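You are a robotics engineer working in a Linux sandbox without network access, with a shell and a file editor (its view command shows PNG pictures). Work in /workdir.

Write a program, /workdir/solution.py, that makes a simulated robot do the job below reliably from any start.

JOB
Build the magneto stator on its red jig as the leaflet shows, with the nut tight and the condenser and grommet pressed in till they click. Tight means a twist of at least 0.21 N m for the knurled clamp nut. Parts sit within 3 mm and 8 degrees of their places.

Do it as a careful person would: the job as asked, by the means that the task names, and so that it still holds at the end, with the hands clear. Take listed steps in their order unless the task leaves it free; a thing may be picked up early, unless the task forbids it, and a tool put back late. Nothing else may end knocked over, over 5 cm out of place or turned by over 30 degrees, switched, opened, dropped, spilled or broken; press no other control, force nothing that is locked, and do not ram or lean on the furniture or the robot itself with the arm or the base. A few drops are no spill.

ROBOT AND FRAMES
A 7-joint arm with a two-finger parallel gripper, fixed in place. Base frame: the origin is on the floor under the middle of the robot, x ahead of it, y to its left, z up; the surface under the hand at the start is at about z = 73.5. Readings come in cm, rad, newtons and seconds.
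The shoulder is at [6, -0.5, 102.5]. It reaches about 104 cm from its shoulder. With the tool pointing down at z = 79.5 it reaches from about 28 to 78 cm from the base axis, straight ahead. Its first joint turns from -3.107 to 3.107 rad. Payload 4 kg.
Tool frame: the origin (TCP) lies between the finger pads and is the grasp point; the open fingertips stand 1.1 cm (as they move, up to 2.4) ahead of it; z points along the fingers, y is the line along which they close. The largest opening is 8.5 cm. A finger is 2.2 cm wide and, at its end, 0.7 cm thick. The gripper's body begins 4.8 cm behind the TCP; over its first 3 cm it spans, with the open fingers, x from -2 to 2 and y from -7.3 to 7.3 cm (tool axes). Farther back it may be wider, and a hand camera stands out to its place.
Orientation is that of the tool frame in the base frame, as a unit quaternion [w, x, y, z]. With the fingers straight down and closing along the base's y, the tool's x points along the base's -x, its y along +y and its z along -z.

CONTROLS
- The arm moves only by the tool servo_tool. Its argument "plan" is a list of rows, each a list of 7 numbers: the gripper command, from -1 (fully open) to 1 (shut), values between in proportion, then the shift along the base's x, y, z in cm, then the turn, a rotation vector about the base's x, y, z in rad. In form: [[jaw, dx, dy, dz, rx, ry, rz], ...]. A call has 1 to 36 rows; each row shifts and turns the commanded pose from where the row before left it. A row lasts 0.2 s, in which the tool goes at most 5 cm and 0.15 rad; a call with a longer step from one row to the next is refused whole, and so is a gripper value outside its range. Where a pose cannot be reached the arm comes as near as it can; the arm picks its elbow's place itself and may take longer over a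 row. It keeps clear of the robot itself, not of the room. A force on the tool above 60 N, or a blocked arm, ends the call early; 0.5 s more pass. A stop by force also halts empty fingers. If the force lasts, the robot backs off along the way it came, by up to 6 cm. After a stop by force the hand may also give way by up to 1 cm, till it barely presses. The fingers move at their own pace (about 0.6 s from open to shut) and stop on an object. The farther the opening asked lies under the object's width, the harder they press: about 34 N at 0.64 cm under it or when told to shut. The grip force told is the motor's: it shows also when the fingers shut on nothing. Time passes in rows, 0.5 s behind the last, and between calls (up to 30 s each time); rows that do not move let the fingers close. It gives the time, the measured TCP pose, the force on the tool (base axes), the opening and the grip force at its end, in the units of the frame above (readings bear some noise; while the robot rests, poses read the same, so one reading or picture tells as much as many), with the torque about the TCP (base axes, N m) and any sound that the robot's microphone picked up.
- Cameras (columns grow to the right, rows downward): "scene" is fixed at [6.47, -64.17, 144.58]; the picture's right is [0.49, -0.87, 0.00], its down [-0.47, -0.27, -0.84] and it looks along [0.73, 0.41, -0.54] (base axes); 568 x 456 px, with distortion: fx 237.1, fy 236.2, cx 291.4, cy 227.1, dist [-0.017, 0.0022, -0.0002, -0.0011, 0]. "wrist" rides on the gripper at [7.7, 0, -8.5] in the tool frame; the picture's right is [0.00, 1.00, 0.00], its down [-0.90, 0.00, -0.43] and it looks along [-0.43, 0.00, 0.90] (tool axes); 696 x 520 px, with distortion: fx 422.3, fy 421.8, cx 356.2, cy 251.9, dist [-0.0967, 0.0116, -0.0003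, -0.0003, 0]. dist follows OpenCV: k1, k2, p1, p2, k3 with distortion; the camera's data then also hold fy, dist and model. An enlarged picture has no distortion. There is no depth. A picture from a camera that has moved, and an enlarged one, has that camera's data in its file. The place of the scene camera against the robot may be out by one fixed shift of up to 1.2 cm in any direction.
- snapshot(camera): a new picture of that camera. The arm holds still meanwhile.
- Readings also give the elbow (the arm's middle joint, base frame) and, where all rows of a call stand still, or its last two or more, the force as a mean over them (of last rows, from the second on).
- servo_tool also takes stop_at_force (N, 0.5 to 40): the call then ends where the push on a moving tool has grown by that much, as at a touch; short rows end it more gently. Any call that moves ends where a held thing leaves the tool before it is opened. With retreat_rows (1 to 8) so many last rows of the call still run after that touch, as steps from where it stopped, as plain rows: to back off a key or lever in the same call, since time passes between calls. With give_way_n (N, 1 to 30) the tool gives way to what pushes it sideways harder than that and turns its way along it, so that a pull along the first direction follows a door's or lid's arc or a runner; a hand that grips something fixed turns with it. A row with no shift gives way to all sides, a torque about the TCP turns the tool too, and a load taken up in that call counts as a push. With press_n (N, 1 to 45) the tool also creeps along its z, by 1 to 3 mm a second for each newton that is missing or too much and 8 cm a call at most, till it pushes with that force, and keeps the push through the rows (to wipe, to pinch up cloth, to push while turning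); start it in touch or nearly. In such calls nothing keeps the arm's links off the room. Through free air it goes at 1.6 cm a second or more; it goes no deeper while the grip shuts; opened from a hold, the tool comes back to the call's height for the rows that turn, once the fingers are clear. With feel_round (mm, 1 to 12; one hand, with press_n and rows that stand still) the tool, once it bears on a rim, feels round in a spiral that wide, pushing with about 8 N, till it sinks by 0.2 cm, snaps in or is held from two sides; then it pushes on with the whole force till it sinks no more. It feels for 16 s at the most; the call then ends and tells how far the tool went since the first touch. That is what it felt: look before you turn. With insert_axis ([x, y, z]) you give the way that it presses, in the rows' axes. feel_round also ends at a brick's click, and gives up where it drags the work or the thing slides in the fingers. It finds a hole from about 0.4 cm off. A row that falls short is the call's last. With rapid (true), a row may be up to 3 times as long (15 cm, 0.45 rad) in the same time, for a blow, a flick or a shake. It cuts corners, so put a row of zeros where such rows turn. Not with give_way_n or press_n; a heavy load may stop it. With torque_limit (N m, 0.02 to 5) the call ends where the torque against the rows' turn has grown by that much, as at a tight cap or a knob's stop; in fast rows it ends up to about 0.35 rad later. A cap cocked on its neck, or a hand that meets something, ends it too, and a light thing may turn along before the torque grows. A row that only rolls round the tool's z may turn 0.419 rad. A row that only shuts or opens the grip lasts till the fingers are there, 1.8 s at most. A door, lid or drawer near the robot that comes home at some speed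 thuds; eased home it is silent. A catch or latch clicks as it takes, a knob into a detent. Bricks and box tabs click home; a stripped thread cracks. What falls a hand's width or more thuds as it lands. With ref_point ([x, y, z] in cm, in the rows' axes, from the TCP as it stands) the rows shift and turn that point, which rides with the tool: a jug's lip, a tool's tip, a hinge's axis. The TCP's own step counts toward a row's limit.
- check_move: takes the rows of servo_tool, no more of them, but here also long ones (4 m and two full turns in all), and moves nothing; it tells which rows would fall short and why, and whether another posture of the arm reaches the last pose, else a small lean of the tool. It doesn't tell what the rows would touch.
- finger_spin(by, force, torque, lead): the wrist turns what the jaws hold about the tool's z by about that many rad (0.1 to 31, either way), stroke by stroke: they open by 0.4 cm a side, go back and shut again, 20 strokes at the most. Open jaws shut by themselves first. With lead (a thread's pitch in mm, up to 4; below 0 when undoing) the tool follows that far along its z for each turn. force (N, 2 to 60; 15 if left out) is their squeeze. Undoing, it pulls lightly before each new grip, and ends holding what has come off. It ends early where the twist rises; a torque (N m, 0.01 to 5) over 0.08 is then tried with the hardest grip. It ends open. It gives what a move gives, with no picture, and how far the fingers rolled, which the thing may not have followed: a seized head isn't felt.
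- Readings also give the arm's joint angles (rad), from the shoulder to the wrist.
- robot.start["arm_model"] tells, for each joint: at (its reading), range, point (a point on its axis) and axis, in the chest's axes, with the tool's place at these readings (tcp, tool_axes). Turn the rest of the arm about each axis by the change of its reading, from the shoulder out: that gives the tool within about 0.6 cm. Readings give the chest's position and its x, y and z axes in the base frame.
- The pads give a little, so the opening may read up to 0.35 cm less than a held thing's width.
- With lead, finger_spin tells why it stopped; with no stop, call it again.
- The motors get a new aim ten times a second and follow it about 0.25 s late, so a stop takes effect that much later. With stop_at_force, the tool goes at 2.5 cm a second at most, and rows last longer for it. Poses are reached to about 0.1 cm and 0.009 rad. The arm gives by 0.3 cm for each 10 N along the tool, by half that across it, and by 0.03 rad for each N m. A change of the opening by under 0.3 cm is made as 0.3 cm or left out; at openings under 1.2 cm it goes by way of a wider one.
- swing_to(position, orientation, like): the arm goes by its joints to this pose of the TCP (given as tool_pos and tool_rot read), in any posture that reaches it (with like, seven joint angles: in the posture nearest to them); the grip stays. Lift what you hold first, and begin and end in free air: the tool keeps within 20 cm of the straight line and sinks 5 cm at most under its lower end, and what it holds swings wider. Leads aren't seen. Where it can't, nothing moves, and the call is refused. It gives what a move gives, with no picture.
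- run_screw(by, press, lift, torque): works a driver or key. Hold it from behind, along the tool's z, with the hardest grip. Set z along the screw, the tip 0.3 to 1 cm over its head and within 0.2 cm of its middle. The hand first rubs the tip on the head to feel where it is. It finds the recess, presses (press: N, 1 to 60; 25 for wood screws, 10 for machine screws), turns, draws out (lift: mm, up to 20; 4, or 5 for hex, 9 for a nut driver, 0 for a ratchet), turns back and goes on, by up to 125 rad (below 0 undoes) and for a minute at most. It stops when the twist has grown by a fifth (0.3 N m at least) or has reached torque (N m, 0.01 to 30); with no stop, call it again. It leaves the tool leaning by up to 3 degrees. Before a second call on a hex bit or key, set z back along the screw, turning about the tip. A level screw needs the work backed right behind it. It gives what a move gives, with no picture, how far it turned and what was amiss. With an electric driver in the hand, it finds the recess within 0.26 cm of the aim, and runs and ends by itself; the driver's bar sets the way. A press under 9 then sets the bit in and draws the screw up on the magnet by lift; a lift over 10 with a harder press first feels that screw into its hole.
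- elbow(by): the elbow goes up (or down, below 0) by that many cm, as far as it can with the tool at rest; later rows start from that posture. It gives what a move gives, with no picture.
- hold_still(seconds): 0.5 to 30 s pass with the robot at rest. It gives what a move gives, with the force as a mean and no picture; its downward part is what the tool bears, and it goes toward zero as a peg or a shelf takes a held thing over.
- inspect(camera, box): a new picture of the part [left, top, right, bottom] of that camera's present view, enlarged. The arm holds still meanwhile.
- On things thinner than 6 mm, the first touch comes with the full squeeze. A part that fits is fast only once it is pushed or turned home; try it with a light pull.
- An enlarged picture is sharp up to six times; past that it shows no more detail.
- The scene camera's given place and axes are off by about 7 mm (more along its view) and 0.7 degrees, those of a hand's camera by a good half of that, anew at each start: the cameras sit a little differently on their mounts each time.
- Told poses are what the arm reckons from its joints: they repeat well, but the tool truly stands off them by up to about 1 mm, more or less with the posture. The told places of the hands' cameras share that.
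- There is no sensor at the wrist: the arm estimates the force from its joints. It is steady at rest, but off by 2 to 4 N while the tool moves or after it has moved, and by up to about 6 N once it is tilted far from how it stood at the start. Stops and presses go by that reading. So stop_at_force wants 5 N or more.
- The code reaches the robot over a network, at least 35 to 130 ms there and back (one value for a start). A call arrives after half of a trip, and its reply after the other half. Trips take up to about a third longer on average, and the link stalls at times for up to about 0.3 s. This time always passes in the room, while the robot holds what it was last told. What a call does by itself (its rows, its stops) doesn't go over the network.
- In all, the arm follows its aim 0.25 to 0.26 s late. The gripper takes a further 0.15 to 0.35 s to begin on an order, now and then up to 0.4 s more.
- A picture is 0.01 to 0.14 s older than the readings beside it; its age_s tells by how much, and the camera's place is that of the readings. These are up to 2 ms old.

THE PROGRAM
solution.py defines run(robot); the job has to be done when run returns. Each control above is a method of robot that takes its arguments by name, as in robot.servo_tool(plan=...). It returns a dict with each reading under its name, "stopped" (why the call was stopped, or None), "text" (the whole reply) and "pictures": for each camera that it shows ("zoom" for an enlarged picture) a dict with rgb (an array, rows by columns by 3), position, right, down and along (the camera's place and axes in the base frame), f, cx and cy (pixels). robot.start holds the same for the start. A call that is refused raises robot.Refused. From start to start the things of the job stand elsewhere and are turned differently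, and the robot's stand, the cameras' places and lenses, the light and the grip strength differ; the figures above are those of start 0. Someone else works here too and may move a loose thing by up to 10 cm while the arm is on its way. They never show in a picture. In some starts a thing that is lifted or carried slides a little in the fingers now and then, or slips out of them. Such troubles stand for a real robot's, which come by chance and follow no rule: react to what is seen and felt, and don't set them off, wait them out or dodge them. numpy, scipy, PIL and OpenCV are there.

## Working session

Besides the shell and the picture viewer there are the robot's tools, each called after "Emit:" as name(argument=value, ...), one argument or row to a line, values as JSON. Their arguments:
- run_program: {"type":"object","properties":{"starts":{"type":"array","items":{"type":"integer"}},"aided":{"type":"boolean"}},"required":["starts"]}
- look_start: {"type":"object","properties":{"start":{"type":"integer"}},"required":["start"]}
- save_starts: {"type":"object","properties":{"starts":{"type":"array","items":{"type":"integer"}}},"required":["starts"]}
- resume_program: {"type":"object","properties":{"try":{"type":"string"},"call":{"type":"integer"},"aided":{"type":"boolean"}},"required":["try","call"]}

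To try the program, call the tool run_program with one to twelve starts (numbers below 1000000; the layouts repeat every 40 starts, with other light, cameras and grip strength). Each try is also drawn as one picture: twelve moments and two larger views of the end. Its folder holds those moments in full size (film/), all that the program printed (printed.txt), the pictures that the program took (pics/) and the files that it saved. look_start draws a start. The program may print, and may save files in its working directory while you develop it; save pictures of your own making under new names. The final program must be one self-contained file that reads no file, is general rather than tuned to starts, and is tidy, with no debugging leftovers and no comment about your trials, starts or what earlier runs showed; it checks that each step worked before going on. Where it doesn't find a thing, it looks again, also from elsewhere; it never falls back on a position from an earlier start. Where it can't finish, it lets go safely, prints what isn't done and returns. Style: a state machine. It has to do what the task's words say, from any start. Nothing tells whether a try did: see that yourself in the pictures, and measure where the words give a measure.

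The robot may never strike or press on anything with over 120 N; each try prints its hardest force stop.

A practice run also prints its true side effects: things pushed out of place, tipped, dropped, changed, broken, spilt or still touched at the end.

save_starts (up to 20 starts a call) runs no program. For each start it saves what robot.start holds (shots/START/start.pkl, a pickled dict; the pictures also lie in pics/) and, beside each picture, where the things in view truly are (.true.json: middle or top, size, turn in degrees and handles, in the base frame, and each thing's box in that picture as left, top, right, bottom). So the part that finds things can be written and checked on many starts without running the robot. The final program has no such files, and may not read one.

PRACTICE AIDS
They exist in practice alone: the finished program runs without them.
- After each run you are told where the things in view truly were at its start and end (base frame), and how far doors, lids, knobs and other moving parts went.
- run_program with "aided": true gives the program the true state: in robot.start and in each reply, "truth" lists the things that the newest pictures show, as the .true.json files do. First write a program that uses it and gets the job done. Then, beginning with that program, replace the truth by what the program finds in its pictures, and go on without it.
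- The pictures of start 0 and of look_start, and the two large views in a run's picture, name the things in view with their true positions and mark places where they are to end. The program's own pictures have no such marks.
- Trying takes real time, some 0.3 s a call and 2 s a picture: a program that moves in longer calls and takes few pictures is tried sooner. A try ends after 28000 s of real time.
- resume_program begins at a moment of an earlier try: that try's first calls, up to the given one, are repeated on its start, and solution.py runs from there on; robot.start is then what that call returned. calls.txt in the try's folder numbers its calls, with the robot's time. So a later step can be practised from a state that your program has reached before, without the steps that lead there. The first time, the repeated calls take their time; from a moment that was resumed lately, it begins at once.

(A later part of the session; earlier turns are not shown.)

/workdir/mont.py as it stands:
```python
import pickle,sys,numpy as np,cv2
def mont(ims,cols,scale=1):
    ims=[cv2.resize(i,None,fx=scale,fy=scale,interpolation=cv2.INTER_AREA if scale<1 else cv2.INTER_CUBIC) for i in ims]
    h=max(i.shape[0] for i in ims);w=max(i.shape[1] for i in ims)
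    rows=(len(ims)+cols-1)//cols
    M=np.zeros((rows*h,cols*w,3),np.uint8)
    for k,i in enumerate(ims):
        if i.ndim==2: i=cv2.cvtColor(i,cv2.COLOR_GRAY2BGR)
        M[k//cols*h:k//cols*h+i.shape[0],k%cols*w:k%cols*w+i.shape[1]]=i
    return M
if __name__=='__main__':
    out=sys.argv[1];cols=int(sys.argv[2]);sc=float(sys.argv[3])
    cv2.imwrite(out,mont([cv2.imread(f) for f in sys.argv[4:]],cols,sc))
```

View /workdir/v/a.png

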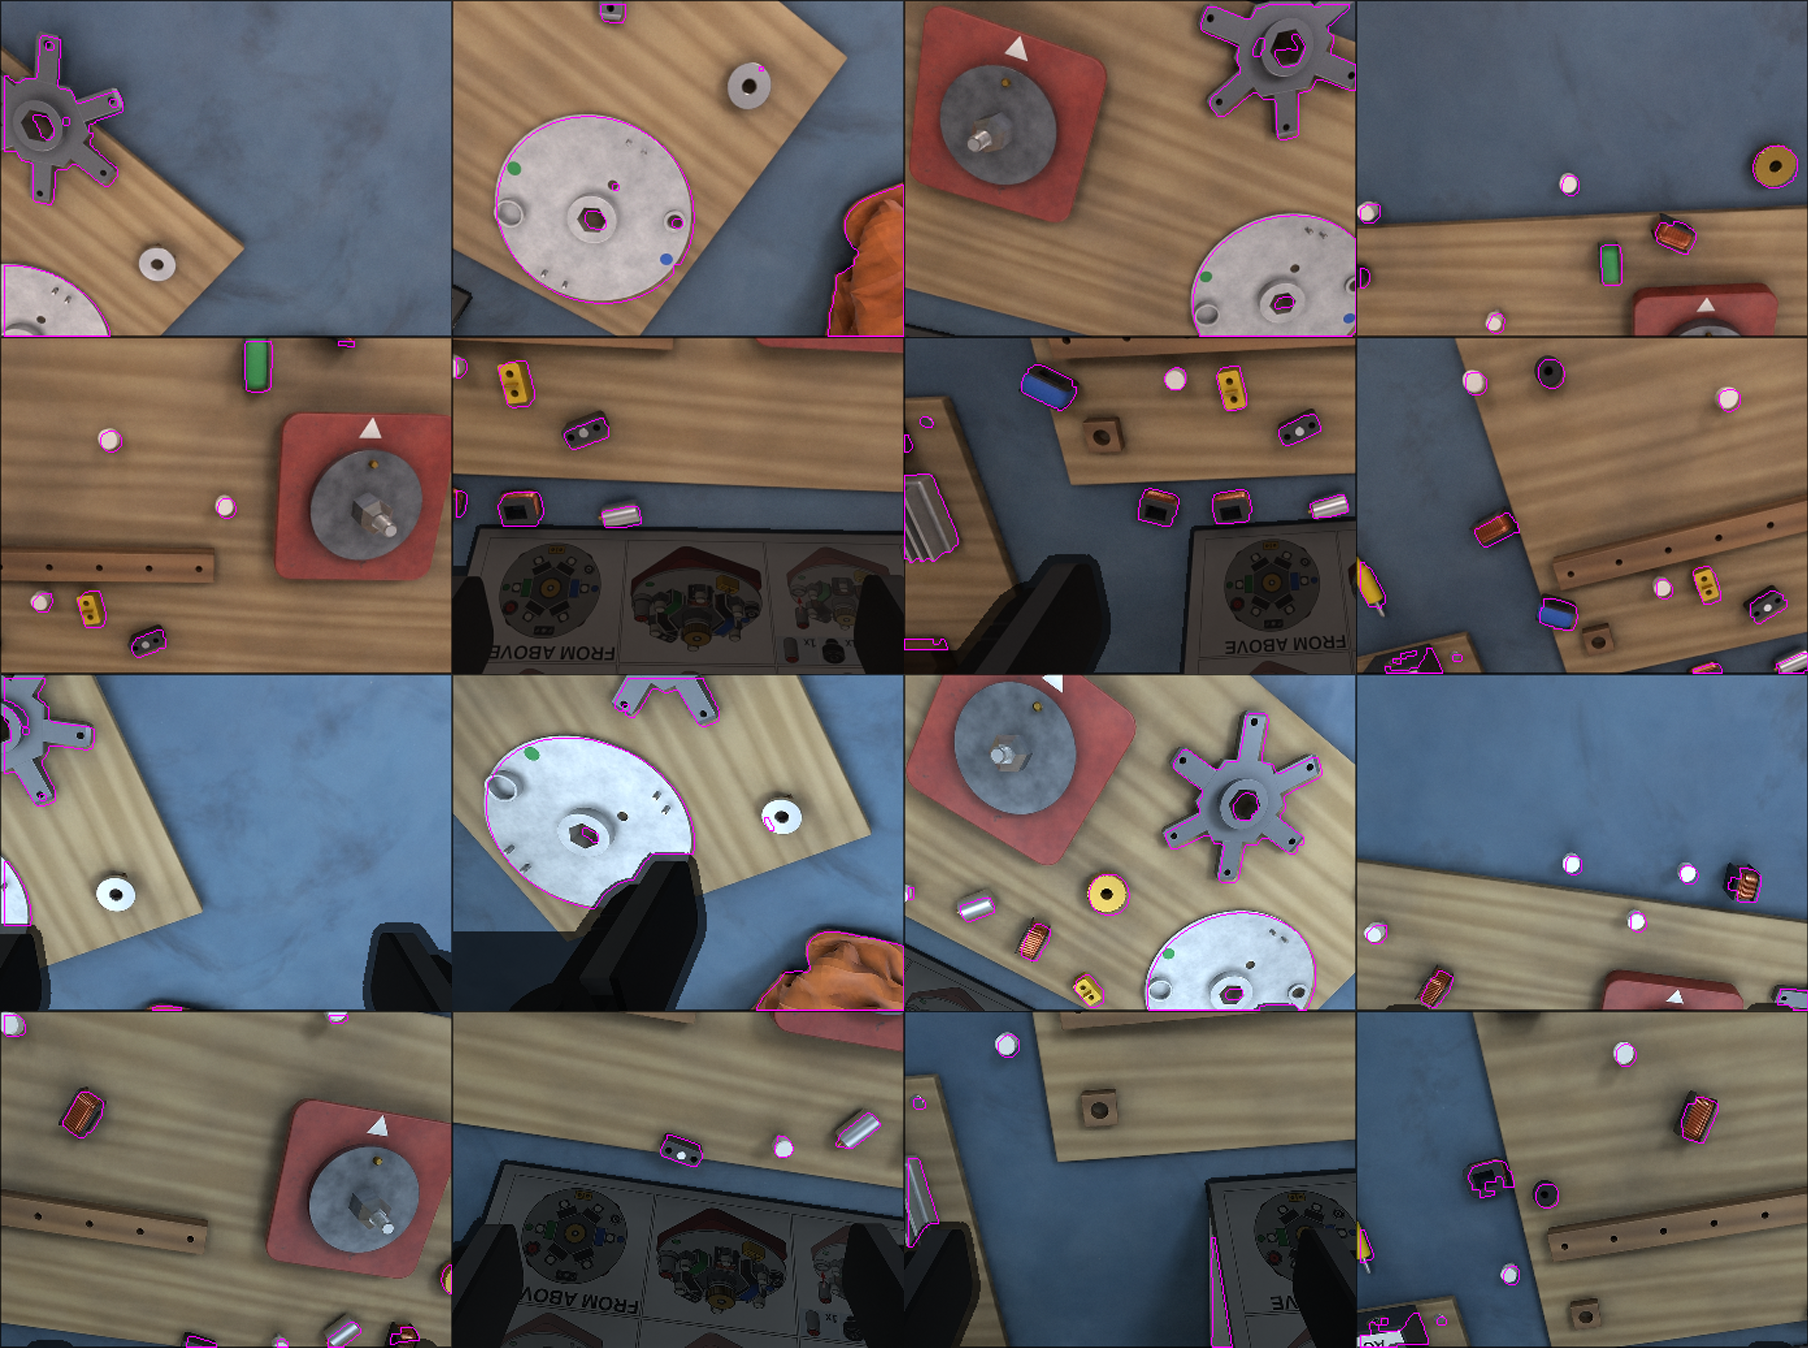

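```bash
cd /workdir && ls && wc -l src/*.py probes/*.py dev.py && cat src/00_head.py src/10_geo.py src/20_things.py
```

```text
c1.pkl
c1.py
c2.py
c3.py
dev.py
m1.pkl
m1.py
m2.py
m3.py
m4.py
m5.py
m6.py
m7.py
m8.py
mont.py
pics
probes
prog.py
runs
shape.py
shots
solution.py
src
start0
t1.py
t2.py
tab.py
v
xlib.py
    8 src/00_head.py
  217 src/10_geo.py
  175 src/20_things.py
  121 src/30_arm.py
  254 src/40_see.py
  207 src/50_find.py
   75 probes/collect.py
   62 dev.py
 1119 total
from functools import cached_property

import cv2
import numpy as np
from scipy.spatial.transform import Rotation

PI = np.pi
cv2.setNumThreads(1)
# ---------------------------------------------------------------- frames (4 x 4, cm and rad)

EX, EY, EZ = np.eye(3)


def frame(pos=(0, 0, 0), turn=(0, 0, 0)):
    T = np.eye(4)
    T[:3, :3] = cv2.Rodrigues(np.array(turn, float))[0]
    T[:3, 3] = pos
    return T


def shift(x=0.0, y=0.0, z=0.0):
    return frame((x, y, z))


def rot_x(a):
    return frame(turn=(a, 0, 0))


def rot_y(a):
    return frame(turn=(0, a, 0))


def rot_z(a):
    return frame(turn=(0, 0, a))


def inv(T):
    return np.linalg.inv(T)


def apply(T, pts):
    return np.asarray(pts, float) @ T[:3, :3].T + T[:3, 3]


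def turn_of(T):
    return Rotation.from_matrix(T[:3, :3]).as_rotvec()


def moved(T, by):
    return frame(by) @ T


def turned(T, turn, about=None):
    """T turned by a rotation vector in outer axes, about a point (its origin if left out)."""
    about = T[:3, 3] if about is None else np.asarray(about)
    return frame(about, turn) @ frame(-about) @ T


def norm(v):
    return np.linalg.norm(v, axis=-1)


def unit(v):
    return v / np.maximum(norm(v), 1e-12)[..., None]


def wrap(a):
    return (a + PI) % (2 * PI) - PI


def turn_between(a, b):
    """The shortest rotation vector that takes direction a to direction b."""
    axis = np.cross(a, b)
    if norm(axis) < 1e-9:
        axis = np.cross(a, EX if abs(a[0]) < 0.9 else EY)
    return unit(axis) * np.arctan2(norm(np.cross(a, b)), np.dot(a, b))


def gap(A, B):
    """Distance and angle between two frames."""
    return norm(A[:3, 3] - B[:3, 3]), norm(turn_of(inv(A) @ B))


# ---------------------------------------------------------------- solid models

def circle(r, n=None):
    """An outline: the directions of its sides' normals and their distances from the middle."""
    n = n or (64 if r > 3 else 32 if r > 0.5 else 20)
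    return np.arange(n) * 2 * PI / n, np.full(n, r * (1 - (PI / n) ** 2 / 6))


def hexagon(flats):
    return (np.arange(6) + 0.5) * PI / 3, np.full(6, flats / 2)


def rect(a, b, r=0.0):
    ang = np.arange(20 if r else 4) * 2 * PI / (20 if r else 4)
    return ang, np.abs(np.cos(ang)) * (a / 2 - r) + np.abs(np.sin(ang)) * (b / 2 - r) + r


class Loft:
    """A convex solid: an outline swept along z through rings (z, inset), less convex holes."""

    def __init__(self, stuff, outline, rings, at=None, holes=(), edged=True):
        self.stuff, self.holes, self.edged = stuff, holes, edged
        at = np.eye(4) if at is None else at
        rings = np.array([r if isinstance(r, tuple) else (r, 0.0) for r in rings], float)
        ang, dist = outline
        side = np.c_[np.cos(ang), np.sin(ang)]
        pairs = np.stack([np.roll(side, 1, 0), side], 1)
        verts = []
        for z, inset in rings:
            xy = np.linalg.solve(pairs, (np.c_[np.roll(dist, 1), dist] - inset)[..., None])[..., 0]
            verts.append(np.c_[xy, np.full(len(xy), z)])
        bands = [unit(np.c_[side * dz, np.full(len(side), di)]) for dz, di in np.diff(rings, axis=0)]
        self.verts = apply(at, np.array(verts))
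        self.bands = np.array(bands) @ at[:3, :3].T
        self.axis = at[:3, 2]
        self.normals = np.vstack([*self.bands, -self.axis, self.axis])
        corners = self.verts.reshape(-1, 3)
        self.offsets = (corners @ self.normals.T).max(0)
        self.middle = (corners.min(0) + corners.max(0)) / 2
        self.radius = norm(corners - self.middle).max()

    def edges(self):
        """Rows of both ends of each edge and the normals of the two faces that meet there."""
        cap = np.tile(self.axis, (self.verts.shape[1], 1))
        faces = [-cap, *self.bands, cap]
        rows = [np.hstack([v, np.roll(v, -1, 0), faces[k], faces[k + 1]])
                for k, v in enumerate(self.verts)]
        rows += [np.hstack([self.verts[k], self.verts[k + 1], np.roll(b, 1, 0), b])
                 for k, b in enumerate(self.bands)]
        return np.vstack(rows)

    def span(self, eye, rays, grow=0.0):
        """Where each ray from the eye enters and leaves the convex hull."""
        speed = rays @ self.normals.T
        speed[np.abs(speed) < 1e-9] = 1e-9
        t = (self.offsets + grow - self.normals @ eye) / speed
        return np.where(speed < 0, t, -1e9).max(1), np.where(speed > 0, t, 1e9).min(1)

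    def hit(self, eye, rays, shrink=0.0):
        """How far along each unit ray the solid is met (inf: it is missed)."""
        out = np.full(len(rays), np.inf)
        to = self.middle - eye
        near = np.flatnonzero(to @ to - (rays @ to) ** 2 < self.radius ** 2)
        if len(near):
            first, last = self.span(eye, rays[near], -shrink)
            for hole in self.holes:
                begin, end = hole.span(eye, rays[near], shrink + 1e-4)
                first = np.where((begin <= first) & (first < end), end, first)
            out[near] = np.where((first < last) & (first > 0), first, np.inf)
        return out

    def distance(self, pts):
        """A lower bound of each point's distance from the convex hull, below 0 inside it."""
        return (pts @ self.normals.T - self.offsets).max(-1)


class Model:
    """A rigid thing made of lofts, with points sampled along its edges."""

    def __init__(self, lofts, pitch=0.1, marks=()):
        self.lofts = lofts
        self.corners = np.vstack([s.verts.reshape(-1, 3) for s in lofts])
        self.middle = (self.corners.min(0) + self.corners.max(0)) / 2
        self.radius = norm(self.corners - self.middle).max()
        rows = [s.edges() for s in lofts if s.edged]
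        rows += [h.edges() for s in lofts for h in s.holes if h.edged]
        for outline, at in marks:
            flat = Loft(None, outline, [-1, 0], at).edges()
            rows.append(flat[len(outline[0]):2 * len(outline[0])])
        a, b, left, right = np.split(np.vstack(rows), 4, axis=1)
        count = np.ceil(norm(b - a) / pitch - 0.013).astype(int)
        k = np.repeat(np.arange(len(a)), count)
        part = (np.concatenate([np.arange(n) for n in count]) + 0.5) / count[k]
        self.pts = a[k] + (b - a)[k] * part[:, None]
        self.along = unit(b - a)[k]
        self.length = norm(b - a)[k] / count[k]
        self.left, self.right = left[k], right[k]
        self.sharp = (self.left * self.right).sum(1) < np.cos(np.radians(28))

    def cast(self, eye, rays, shrink=0.0):
        """Depth of each ray's first hit, and the number of the loft that it meets."""
        depth = np.array([s.hit(eye, rays, shrink) for s in self.lofts])
        return depth.min(0), depth.argmin(0)

    @cached_property
    def skin(self):
        """Evenly spread surface points: places, normals, areas and the numbers of their lofts."""
        rng, hits = np.random.default_rng(0), []
        for way in unit(rng.standard_normal((60, 3))):
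            spots = np.cross(way, rng.standard_normal((250, 3)))
            spots = unit(spots) * np.sqrt(rng.random((250, 1))) * self.radius
            eye = self.middle + way * 200
            rays = unit(self.middle + spots - eye)
            depth, loft = self.cast(eye, rays)
            met = np.isfinite(depth)
            hits.append(np.c_[eye + rays[met] * depth[met, None], loft[met]])
        hits, rows = np.vstack(hits), []
        for k, loft in enumerate(self.lofts):
            pts = hits[hits[:, 3] == k, :3]
            pts = pts[loft.distance(pts) > -0.01]
            away, owner, chosen = np.full(len(pts), np.inf), np.zeros(len(pts), int), []
            for n in range(min(len(pts), 6 + 150 * len(pts) // len(hits))):
                chosen.append(pts[away.argmax()])
                new = norm(pts - chosen[-1])
                owner[new < away], away = n, np.minimum(away, new)
            for point, count in zip(chosen, np.bincount(owner) * max(1, 0.03 * len(hits) / (len(pts) + 1))):
                normal = loft.normals[(loft.normals @ point - loft.offsets).argmax()]
                rows.append([*point, *normal, count * 4 * PI * self.radius ** 2 / (60 * 250), k])
        rows = np.array(rows, np.float32)
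        return rows[:, :3], rows[:, 3:6], rows[:, 6], rows[:, 7].astype(int)

    def hides(self, eye, pts, margin=0.0):
        """Which points lie behind this thing, as seen from the eye."""
        to = pts - eye
        return self.cast(eye, unit(to), 0.004 - margin)[0] < norm(to) - 0.02

    def seen_edges(self, eye):
        """Numbers of the edge points that show: creases and the silhouette."""
        to = eye - self.pts
        rim = ((to * self.left).sum(1) > 0) != ((to * self.right).sum(1) > 0)
        idx = np.flatnonzero(self.sharp | rim)
        return idx[~self.hides(eye, self.pts[idx])]


# ---------------------------------------------------------------- the things of the job (cm)

def disc(stuff, r, rings, at=None, holes=(), edged=True):
    return Loft(stuff, circle(r), rings, at, holes, edged)


def box(stuff, a, b, rings, at=None, r=0.0, holes=(), edged=True):
    return Loft(stuff, rect(a, b, r), rings, at, holes, edged)


def hex_hole(top, edged=True):
    return Loft(None, hexagon(1.85), [0, top], edged=edged)


# The jig's frame: on the post's axis, on top of the grey disc, with the white triangle at -x.
BOARD_Z, TABLE_Z, STUD_TOP = -3.0, -4.0, 5.2
TRIANGLE = shift(-4.62, 0, -1.2)
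GROMMET_SEAT, CONDENSER_SEAT = shift(-3.0, 5.196), shift(3.0, -5.196)
POLES = [rot_z(PI / 6 + k * PI / 3) for k in range(6)]
ALONG_X = rot_y(PI / 2)

JIG = Model([box('red', 11.2, 11.2, [BOARD_Z, -1.2], r=1.2),
             disc('iron', 3.6, [-1.2, 0]),
             Loft('steel', hexagon(1.8), [0, 2.45, (3.18, 0.44)]),
             disc('steel', 0.4, [3.18, 5.0, (STUD_TOP, 0.09)]),
             disc('brass', 0.245, [0, 0.4, (0.58, 0.08)], shift(-2.8))], 0.15,
            marks=[((np.radians([0, 120, 240]), np.full(3, 0.43)), TRIANGLE)])


BOARD = Model([box('board', 27, 64, [TABLE_Z, BOARD_Z], shift(2))], 0.5)
FIXTURES = Model([box('beech', 2.2, 20.2, [BOARD_Z, -1.5], shift(5, -20)),
                  box('beech', 2.2, 2.2, [BOARD_Z, -2.15], shift(11.5, -28.5)),
                  box('beech', 2.0, 2.0, [BOARD_Z, -2.2], shift(-6.5, 27.5))], 0.5)

RACK_HOLES = [(5, -11 - 3.6 * k, -2.6) for k in range(6)]

# The leaflet's frame: on the table, in the middle of its lower edge; it leans back along x.
LEAFLET = Model([box('paper', 0.02, 42, [0, 30], shift(z=0.33) @ rot_y(0.52))], 0.4)
LEAFLET_STAND = Model([box('paper', 20, 42.4, [-0.2, 30.2], shift(-0.15, 0, 0.33) @ rot_y(0.52) @ shift(10))], 9)


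def plate_model():
    pins = [shift(-6.1, 0.13 + y) for y in (-0.6, 0.6)] + [shift(6.1, y) for y in (-0.9, 0.9)]
    holes = [hex_hole(0.3, False), disc(None, 0.37, [0, 0.3], shift(-2.8)),
             disc(None, 0.53, [0, 0.3], GROMMET_SEAT, edged=False)]
    return Model([disc('alu', 7.2, [0, 0.3], holes=holes),
                  disc('alu', 1.8, [0.3, 1.2], holes=[hex_hole(1.2)]),
                  disc('alu', 0.83, [0.3, 0.6], GROMMET_SEAT, [disc(None, 0.53, [0, 0.6], GROMMET_SEAT)]),
                  disc('alu', 1.0, [0.3, 0.9], CONDENSER_SEAT, [disc(None, 0.83, [0.3, 0.9], CONDENSER_SEAT)]),
                  *[disc('steel', 0.2, [0.3, 1.05, (1.2, 0.07)], at) for at in pins],
                  disc('blue', 0.5, [0.3, 0.305], shift(0, 6.4)),
                  disc('green', 0.5, [0.3, 0.305], shift(0, -6.4))], 0.15)


def core_model():
    poles = [box('iron', 1.0, 1.39, [2.65, 5.23, (5.5, 0.13)], at @ shift(z=0.5) @ ALONG_X,
                 holes=[disc(None, 0.222, [0, 1], at @ shift(4.9))]) for at in POLES]
    return Model([Loft('iron', hexagon(5.3), [0, 1], holes=[hex_hole(1, False)]),
                  disc('iron', 1.6, [1, 2], holes=[hex_hole(2)]), *poles], 0.12)


def coil_model(wire):
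    bore, tunnel = (box(None, 1.07, 1.48, [-0.75, 0.75], ALONG_X, edged=e) for e in (True, False))
    return Model([box('black', 2.2, 2.8, [-0.75, -0.67], ALONG_X, 0.35, [bore]),
                  box('black', 2.2, 2.8, [0.67, 0.75], ALONG_X, 0.35, [tunnel]),
                  box(wire, 2.0, 2.6, [-0.67, 0.67], ALONG_X, 0.5, [tunnel], edged=False)])


def block_model(stuff, length, height, r, pitch, top):
    holes = [disc(None, 0.233, [0, height], shift(0, y)) for y in (-pitch, pitch)]
    return Model([box(stuff, 1.29, length, [0, height], r=r, holes=holes), top], 0.07)


class Kind:
    """A kind of part; its z axis points up when it is built in.

    rests: (the part's axis that points down, quarter turns from upright) for each way it can lie;
    same: turns about its middle that leave it the same, besides any about z for a round part;
    body: the number of the loft that the fingers hold.
    """

    def __init__(self, name, model, rests, same=(), is_round=False, body=0):
        self.name, self.model, self.rests, self.is_round = name, model, rests, is_round
        self.same = [turned(np.eye(4), turn, model.middle) for turn in [(0, 0, 0), *same]]
        self.body = model.lofts[body]
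        self.stuffs = sorted({loft.stuff for loft in model.lofts})


UPRIGHT, ON_SIDE, ON_END, INVERTED = (-EZ, 0), (EX, 1), (EY, 1), (EZ, 2)
HALF_TURNS = PI * np.eye(3)

PLATE = Kind('back plate', plate_model(), [UPRIGHT], body=1)
CORE = Kind('core', core_model(), [UPRIGHT], [k * PI / 3 * EZ for k in range(1, 6)], body=1)
WASHER = Kind('washer', Model([disc('steel', 1.39, [0, 0.4], holes=[disc(None, 0.48, [0, 0.4])])]),
              [UPRIGHT], HALF_TURNS[:1], True)
NUT = Kind('nut', Model([disc('brass', 1.48, [0, 1.4], holes=[disc(None, 0.42, [0, 1.4])])]),
           [UPRIGHT, ON_SIDE], HALF_TURNS[:1], True)
BLUE_COIL, GREEN_COIL, COPPER_COIL = (
    Kind(wire + ' coil', coil_model(wire), [UPRIGHT, ON_SIDE, ON_END], HALF_TURNS, body=2)
    for wire in ('blue', 'green', 'copper'))
PEG = Kind('peg', Model([disc('white', 0.2, [(0, 0.04), 0.1, 1.25]),
                         disc('white', 0.6, [1.25, 2.08, (2.2, 0.07)])], 0.07),
           [UPRIGHT, ON_SIDE, INVERTED], is_round=True, body=1)
TERMINAL = Kind('terminal block',
                block_model('yellow', 2.39, 1.3, 0.2, 0.6, box('brass', 0.8, 0.1, [1.3, 1.9])),
                [UPRIGHT, ON_SIDE, ON_END], HALF_TURNS[2:])
PICKUP = Kind('pickup', block_model('black', 2.79, 1.4, 0.3, 0.9, disc('steel', 0.3, [1.4, 1.48])),
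              [UPRIGHT, ON_SIDE, ON_END, INVERTED], HALF_TURNS[2:])
GROMMET = Kind('grommet', Model([disc('black', 0.5, [(0, 0.1), 0.18, 0.63]),
                                 disc('black', 0.85, [(0.63, 0.09), 0.75, 1.45, (1.55, 0.09)])], 0.07),
               [UPRIGHT, ON_SIDE, INVERTED], is_round=True, body=1)
CONDENSER = Kind('condenser', Model([disc('steel', 0.8, [(0, 0.12), 0.1, 2.48, (2.58, 0.12)]),
                                     disc('red', 0.65, [2.58, 2.63]),
                                     disc('brass', 0.15, [2.63, 3.0])], 0.08),
                 [UPRIGHT, ON_SIDE], is_round=True)
KINDS = [PLATE, CORE, WASHER, NUT, BLUE_COIL, GREEN_COIL, COPPER_COIL, PEG, TERMINAL, PICKUP,
         GROMMET, CONDENSER]
COILS = [BLUE_COIL, GREEN_COIL, COPPER_COIL]


class Part:
    def __init__(self, kind, pose):
        self.kind, self.pose = kind, pose

    @property
    def middle(self):
        return apply(self.pose, self.kind.model.middle)

    @property
    def solid(self):
        return self.kind.model, self.pose

    def like(self, pose):
        """Of the poses in which the part looks as it does now, the one nearest to the given one."""
        options = [self.pose @ same for same in self.kind.same]
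        if self.kind.is_round:
            spins = [(inv(T) @ pose)[:2, :2] for T in options]
            options = [T @ rot_z(np.arctan2(s[1, 0] - s[0, 1], s[0, 0] + s[1, 1]))
                       for T, s in zip(options, spins)]
        return min(options, key=lambda T: gap(T, pose)[1])

    def miss(self, pose):
        """How far the part's middle and its axes are from that pose."""
        return norm(self.middle - apply(pose, self.kind.model.middle)), gap(self.like(pose), pose)[1]


# ---------------------------------------------------------------- the hand, in the tool's frame

OPEN = 8.5
CAMERA = frame((7.69, 0, -8.48), (0, -0.4448, 0)) @ rot_z(PI / 2)


def tip(width):
    """How far the fingertips stand ahead of the TCP at this opening."""
    return np.sqrt(5.715 ** 2 - (width / 2 - 0.5) ** 2) - 3.2


def finger_frames(width):
    """For each finger: the middle of its tip's inner edge, with y pointing outward."""
    return [rot_z(a) @ shift(0, width / 2, tip(width)) for a in (0, PI)]


def finger_model():
    ang = np.r_[np.arange(9) * PI / 8, 1.5 * PI]
    outline = ang, np.r_[np.abs(np.cos(ang[:9])) * 0.68 - np.sin(ang[:9]) * 0.4 + 0.4, 3.74]
    across = rot_x(PI / 2)
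    return Model([Loft('black', outline, [-0.155, 0], across),
                  Loft('pad', outline, [-0.667, -0.155], across),
                  box('black', 1.3, 0.72, [-5, -1.1, (-0.6, 0.1)], shift(0, 1.02), edged=False),
                  box('black', 3.9, 2.9, [-9, -3.9], shift(0, 1.6), edged=False)], 0.08)


FINGER = finger_model()
```

```bash
cd /workdir && cat src/30_arm.py src/40_see.py
```

```text
# ---------------------------------------------------------------- the arm

DOWN = rot_y(PI)
UPPER_ARM, FOREARM, HAND_LENGTH = 42.08, 31.43, 30.95


def upright(pos, yaw, lean=(0, 0, 0)):
    """A tool pose with the fingers down, turned by yaw and then leaned by a rotation vector."""
    return frame(pos, lean) @ rot_z(yaw) @ DOWN


def yaw_and_lean(T):
    lean = turn_between(-EZ, T[:3, 2])
    flat = turned(T, -lean)
    return np.arctan2(-flat[1, 0], -flat[0, 0]), lean


def tilt_of(T):
    return np.arccos(np.clip(-T[2, 2], -1, 1))


class Arm:
    """Moves the tool from where it is measured to be, and keeps the newest readings."""

    def __init__(self, robot):
        self.robot, self.jaw = robot, -1.0
        joints = np.array(robot.start['arm_model']['point']) + robot.start['chest position']
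        self.shoulder = np.r_[joints[0, :2], joints[1, 2]]
        self.read(robot.start)

    def read(self, reply):
        w, x, y, z = reply['tool_rot']
        self.pose = frame(reply['tool_pos'], Rotation.from_quat([x, y, z, w]).as_rotvec())
        self.width = float(reply['grip_width'])
        self.force = np.array(reply['contact_force'], float)
        self.joints = np.array(reply['joint angles'], float)
        self.stopped, self.text = reply['stopped'], reply['text']
        return not self.stopped

    def call(self, control, **arguments):
        return self.read(getattr(self.robot, control)(**arguments))

    def posture(self, T):
        """Whether the arm, elbow up, takes this pose with ease, and its wrist's roll (0 to 2 pi)."""
        x, z = T[:3, 0], T[:3, 2]
        to = T[:3, 3] - HAND_LENGTH * z - self.shoulder
        far = norm(to)
        along = to / far
        side = unit(np.cross(EZ, along))
        foot = (UPPER_ARM ** 2 - FOREARM ** 2 + far ** 2) / (2 * far)
        elbow = foot * along + np.sqrt(max(UPPER_ARM ** 2 - foot ** 2, 0)) * np.cross(along, side)
        fore = unit(to - elbow)
        hinge = np.cross(fore, z)
        bend = np.arctan2(norm(hinge), fore @ z)
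        twist = np.arccos(np.clip(side @ unit(hinge), -1, 1))
        easy = 26 < far < 71.5 and 0.1 + 0.25 * twist < bend < 1.95 and twist < 1.8
        return easy, np.arctan2(-x @ hinge, x @ np.cross(hinge, z)) % (2 * PI)

    def reaches(self, T):
        return self.posture(T)[0]

    def state(self):
        """The tool's pose with its roll, counted as the last joint counts it."""
        joint = self.joints[6] + PI
        return self.pose, joint + wrap(self.posture(self.pose)[1] - joint)

    def roll_to(self, goal, roll):
        """The roll with which to arrive at the goal from this roll, and the effort of it."""
        ends = self.posture(goal)[1] + 2 * PI * np.array([-1, 0, 1])
        effort = np.abs(ends - roll) + 8 * np.maximum(np.abs(ends - PI) - 2.95, 0)
        return ends[effort.argmin()], effort.min()

    def effort(self, goal):
        return self.roll_to(goal, self.state()[1])[1]

    def leg(self, start, roll, goal, step=4.6):
        """Poses, a row apart, on a straight way to the goal that the last joint can follow."""
        (yaw0, lean0), (yaw1, lean1) = yaw_and_lean(start), yaw_and_lean(goal)
        end = self.roll_to(goal, roll)[0]
        a, b = start[:3, 3], goal[:3, 3]
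        bearings = [np.arctan2(*(p - self.shoulder)[1::-1]) for p in (a, b)]
        swing = end - roll + bearings[1] - bearings[0]
        swing += wrap(yaw1 - yaw0 - swing)
        rows = max(norm(b - a) / step, np.hypot(swing, 1.2 * norm(lean1 - lean0)) / 0.13)
        speeds = np.r_[0.5, np.ones(int(np.ceil(rows)) - 1), 0.5] if rows > 0.5 else np.ones(1)
        return [upright(a + (b - a) * s, yaw0 + swing * s, lean0 + (lean1 - lean0) * s)
                for s in np.cumsum(speeds) / speeds.sum()], end

    def path(self, goals, step=4.6):
        (pose, roll), poses = self.state(), []
        for goal in goals:
            leg, roll = self.leg(pose, roll, goal, step)
            poses, pose = poses + leg, goal
        return poses

    def follow(self, poses, **options):
        """Runs through the poses; False if the move was stopped."""
        rows = [[self.jaw, *map(float, b[:3, 3] - a[:3, 3]), *map(float, turn_of(b @ inv(a)))]
                for a, b in zip([self.pose, *poses], poses)]
        return all(self.call('servo_tool', plan=rows[k:k + 36], **options)
                   for k in range(0, len(rows), 36))

    def move(self, *goals, step=4.6, **options):
        return self.follow(self.path(goals, step), **options)

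    def settle(self, goal, within=0.03, tries=3):
        """Corrects what is left of a move, as far as the joints' friction allows."""
        for _ in range(tries):
            off, askew = gap(self.pose, goal)
            if (off < within and askew < 0.01) or not self.move(goal):
                break

    def set_jaw(self, width):
        """Sets the opening that the next move asks for; 0 squeezes."""
        self.jaw = float(np.clip(1 - 2 * width / OPEN, -1, 1))

    def grip(self, width):
        self.set_jaw(width)
        self.follow([self.pose])


# ---------------------------------------------------------------- pictures and edge fitting

def camera_pose(picture):
    axes = np.array([picture['right'], picture['down'], picture['along']], float).T
    return frame(picture['position'], Rotation.from_matrix(axes).as_rotvec())


def sample(image, uv):
    """The image's values at pixel places of shape (rows, columns, 2)."""
    uv = uv.astype(np.float32)
    return cv2.remap(image, uv[..., 0], uv[..., 1], cv2.INTER_LINEAR, borderMode=cv2.BORDER_REPLICATE)


class View:
    """A picture without distortion, with the camera's pose and the hand's as it was taken."""

    def __init__(self, picture, pose, tool=None, width=OPEN):
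        self.rgb, self.f = picture['rgb'], picture['f']
        self.centre = np.array([picture['cx'], picture['cy']])
        self.size = np.array(self.rgb.shape[1::-1])
        self.pose, self.tool, self.width = pose, tool, width

    @cached_property
    def log(self):
        return cv2.GaussianBlur(np.log(self.rgb.astype(np.float32) + 20), (0, 0), 1.0)

    @property
    def eye(self):
        return self.pose[:3, 3]

    def fingers(self):
        return [(FINGER, self.tool @ at) for at in finger_frames(self.width)]

    def pixels(self, pts):
        q = apply(inv(self.pose), pts)
        return q[..., :2] / np.maximum(q[..., 2:], 0.1) * self.f + self.centre

    def rays(self, uv):
        flat = (np.asarray(uv, float) - self.centre) / self.f
        return unit(np.concatenate([flat, np.ones_like(flat[..., :1])], -1)) @ self.pose[:3, :3].T

    def ground(self, uv, z):
        """Where the rays through these pixels meet the level z."""
        rays = self.rays(uv)
        return self.eye + rays * (z - self.eye[2]) / np.minimum(rays[..., 2:], -1e-3)

    def inside(self, uv, margin=3):
        return ((uv > margin) & (uv < self.size - 1 - margin)).all(-1)

    def scale(self, point):
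        """Pixels for each cm at that point."""
        return self.f / max((point - self.eye) @ self.pose[:3, 2], 1.0)

    def clear(self, pts, others, margin=0.03):
        """Which points are in the picture and not behind one of the (model, pose) pairs."""
        free = self.inside(self.pixels(pts))
        for model, pose in others:
            back = inv(pose)
            free[free] = ~model.hides(apply(back, self.eye), apply(back, pts[free]), margin)
        return free


class Edges:
    """The picture's edges within reach (pixels) of a model's, sought along their normals."""

    def __init__(self, view, model, pose, reach, others):
        idx = model.seen_edges(apply(inv(pose), view.eye))
        idx = idx[view.clear(apply(pose, model.pts[idx]), others)]
        self.idx, p = idx, model.pts[idx]
        A = inv(view.pose) @ pose
        q, run = apply(A, p), model.along[idx] @ A[:3, :3].T
        flat, zoom = q[:, :2] / q[:, 2:], view.f / q[:, 2:]
        tangent = (run[:, :2] - flat * run[:, 2:]) * zoom
        self.length = model.length[idx] * norm(tangent) / zoom[:, 0]
        self.weight = np.minimum(model.length[idx] * norm(tangent) / 8, 1)
        tangent = unit(tangent)
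        normal = np.c_[-tangent[:, 1], tangent[:, 0]]
        pull = (np.c_[normal, -(normal * flat).sum(1)] * zoom) @ A[:3, :3]
        self.jacobian = np.c_[pull, np.cross(p, pull)]
        self.uv = flat * view.f + view.centre
        self.offset, self.strength = self.search(view.log, self.uv, normal, tangent, reach)

    @staticmethod
    def search(image, uv, normal, tangent, reach):
        """Places and strengths (0 to 1) of the steps in each profile."""
        if not len(uv):
            return np.zeros((0, 1)), np.zeros((0, 1))
        steps = np.arange(-int(reach) - 2, int(reach) + 3.0)
        line = uv[:, None] + normal[:, None] * steps[:, None]
        profile = sum(sample(image, line + tangent[:, None] * s) for s in (-1.5, 0, 1.5)) / 3
        slope = norm(profile[:, 2:] - profile[:, :-2]) / 2
        before, here, after = slope[:, :-2], slope[:, 1:-1], slope[:, 2:]
        bulge = np.maximum(2 * here - before - after, 1e-9)
        sharp = np.maximum(here - 0.015, 0) * ((here > before) & (here >= after))
        return steps[2:-2] + np.clip((after - before) / (2 * bulge), -0.5, 0.5), sharp / (sharp + 0.05)

    def match(self, step, spread):
        miss = self.offset - (self.jacobian @ step)[:, None]
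        score = self.strength * np.exp(-0.5 * (miss / spread) ** 2)
        best = np.arange(len(score)), score.argmax(1)
        return self.offset[best], score[best]

    def votes(self, steps, spread):
        """How well the edges match after each of many steps."""
        some = slice(None, None, len(self.uv) // 200 + 1)
        count = self.strength.shape[1]
        near = np.exp(-0.5 * (np.subtract.outer(np.arange(count), np.arange(count)) / spread) ** 2)
        table = (self.strength[some, :, None] * near).astype(np.float32).max(1, initial=0)
        table = np.pad(table, ((0, 0), (1, 1))) * self.weight[some, None] * some.step
        at = np.clip(self.jacobian[some] @ steps.T + count // 2 + 1.5, 0, count + 1).astype(int)
        return np.take_along_axis(table, at, 1).sum(0)

    def terms(self, step, spread):
        """Normal equations for the model's shift and turn, in its own axes."""
        offset, score = self.match(step, spread)
        weighted = self.jacobian.T * (self.weight * score / max(spread, 1) ** 2)
        return weighted @ self.jacobian, weighted @ offset


def stepped(pose, step):
    return pose @ frame(step[:3], step[3:])


def step_between(a, b):
    change = inv(a) @ b
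    return np.r_[change[:3, 3], turn_of(change)]


def carried(T):
    """Maps a small shift and turn in T's outer axes to the same in its own axes."""
    back = inv(T)
    R = back[:3, :3]
    return np.block([[R, np.cross(back[:3, 3], R.T).T], [np.zeros((3, 3)), R]])


def trust(pose, about, shifts, turns):
    """How firmly a pose is held, given its spread along and round the axes of the frame about."""
    to = carried(inv(pose) @ about)
    spread = np.r_[np.broadcast_to(shifts, 3), np.broadcast_to(turns, 3)]
    return to.T @ np.diag(spread ** -2.0) @ to


def best_step(sights, held, home, wide):
    """The step that draws the edges onto the pictures', against the pull (held, home) of the guess.

    A sight is (edges, reach in pixels, map from the step to its model's own step). A wide
    search first lets a cloud of trial steps close in on the best match.
    """
    step = np.zeros(len(held))
    if wide:
        rng, root = np.random.default_rng(0), np.linalg.cholesky(inv(held))
        best = step[None]
        for size, blur in ((1.0, 0.12), (0.4, 0.08), (0.15, 0.05), (0.06, 0.03)):
            steps = best[rng.integers(len(best), size=700)]
            steps = np.vstack([best, steps + size * rng.standard_normal(steps.shape) @ root.T])
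            votes = sum(e.votes(steps @ chain.T, max(reach * blur, 1.2)) for e, reach, chain in sights)
            best = steps[np.argsort(-votes + 0.5 * ((steps @ held) * steps).sum(1))[:int(4 + 30 * size)]]
        step = best[0]
    for part in (0.08, 0.05) if wide else (0.5, 0.35, 0.25, 0.17):
        matrix, vector = held, home
        for edges, reach, chain in sights:
            a, b = edges.terms(chain @ step, max(reach * part, 1.2))
            matrix, vector = matrix + chain.T @ a @ chain, vector + chain.T @ b
        step = np.linalg.solve(matrix, vector)
    return step


class Fit:
    """A model's pose, drawn onto the edges in some views from a guess that is off by up to reach."""

    def __init__(self, views, model, pose, reach, others=(), held=None):
        guess, middle = pose, pose @ frame(model.middle)
        held = trust(pose, middle, reach / 2, reach / 2 / model.radius) if held is None else held
        scales = [v.scale(middle[:3, 3]) for v in views]
        while True:
            pixels = reach * max(scales)
            sights = [(Edges(v, model, pose, max(reach * s, 3), [*v.fingers(), *others]),
                       max(reach * s, 3), np.eye(6)) for v, s in zip(views, scales)]
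            wide = pixels > 8 and pose is guess
            step = best_step(sights, held, held @ step_between(pose, guess), wide)
            pose, reach = stepped(pose, step), reach / (4 if wide else 2.5)
            if pixels <= 4:
                break
        self.pose, self.edges = pose, [sight[0] for sight in sights]
        self.scores = [e.match(step, 1.5)[1] for e in self.edges]
        length, score = np.concatenate([e.length for e in self.edges]), np.concatenate(self.scores)
        self.seen = length.sum()
        self.support = (length * (score > 0.15)).sum() / max(self.seen, 1e-6)


class Eyes:
    """The hand's camera: takes enlarged pictures and knows where it truly sits on the hand."""

    def __init__(self, arm):
        self.arm, self.lens = arm, arm.robot.start['pictures']['wrist']
        self.mount = CAMERA
        self.bias = camera_pose(self.lens)[:3, 3] - (arm.pose @ CAMERA)[:3, 3]

    def snap(self, point=None, radius=0.0):
        """A view that takes in the radius round the point, or all that the camera sees."""
        size = np.array(self.lens['rgb'].shape[1::-1], float)
        middle, half = size / 2, size / 2
        if point is not None:
            q = apply(inv(self.arm.pose @ self.mount), point)
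            flat = q[:2] / q[2]
            middle = flat * (1 + self.lens['dist'][0] * (flat @ flat)) * self.lens['f']
            half = half * np.clip(radius / q[2] * self.lens['f'] / half[1], 1 / 6, 1)
            middle = np.clip(middle + (self.lens['cx'], self.lens['cy']), half, size - half)
        box = [int(round(v)) for v in (*(middle - half), *(middle + half))]
        picture = self.arm.robot.inspect(camera='wrist', box=box)['pictures']['zoom']
        tool = moved(camera_pose(picture), -self.bias) @ inv(CAMERA)
        return View(picture, tool @ self.mount, tool, self.arm.width)

    def viewpoint(self, point, yaw, distance, slant):
        """The upright tool pose that sees the point from that distance, slant from straight above."""
        eye = point + distance * apply(rot_z(yaw), (-np.sin(slant), 0, np.cos(slant)))
        return moved(upright((0, 0, 0), yaw), eye - (upright((0, 0, 0), yaw) @ self.mount)[:3, 3])

    def calibrate(self, views, finger_views, jig):
        """Finds the camera's mount from views of the jig and the fingers; returns the jig's pose."""
        held = np.diag(np.r_[[0.4] * 3, [0.008] * 3, [2] * 3, 0.002, 0.002, 0.2] ** -2.0)
        matrix, vector = held.copy(), np.zeros(12)
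        for view in views:
            alone = Fit([view], JIG, jig, 1.5, held=trust(jig, jig, 0.6, (0.012, 0.012, 0.04)))
            chain = np.c_[-carried(inv(view.pose) @ jig), np.eye(6)]
            weighted = chain.T @ trust(jig, jig, 0.06, 0.005) * alone.support ** 4
            matrix, vector = matrix + weighted @ chain, vector + weighted @ step_between(jig, alone.pose)
        step = np.linalg.solve(matrix, vector)
        jig = self.remount(step, jig, views + finger_views)

        def sights(things, reach):
            return [(Edges(v, model, pose, max(reach * v.scale(pose[:3, 3]), 3), others),
                     max(reach * v.scale(pose[:3, 3]), 3),
                     np.c_[-carried(inv(v.pose) @ pose), np.eye(6) * (model is JIG)])
                    for v, model, pose, others in things]

        fingers = [(v, *finger, ()) for v in finger_views for finger in v.fingers()]
        loose = matrix / 9
        jig = self.remount(best_step(sights(fingers, 0.45), loose, np.zeros(12), True), jig,
                           views + finger_views)
        for reach in (0.15, 0.08, 0.04, 0.03):
            home = held @ np.r_[step_between(self.mount, CAMERA), 0, 0, 0, -jig[2, 1], jig[2, 0], 0]
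            both = sights([(v, JIG, jig, v.fingers()) for v in views], 2 * reach)
            both += sights(fingers, min(reach, 0.05))
            jig = self.remount(best_step(both, held, home, False), jig, views + finger_views)
        return jig

    def remount(self, step, jig, views):
        self.mount = stepped(self.mount, step[:6])
        for view in views:
            view.pose = view.tool @ self.mount
        return stepped(jig, step[6:])
```

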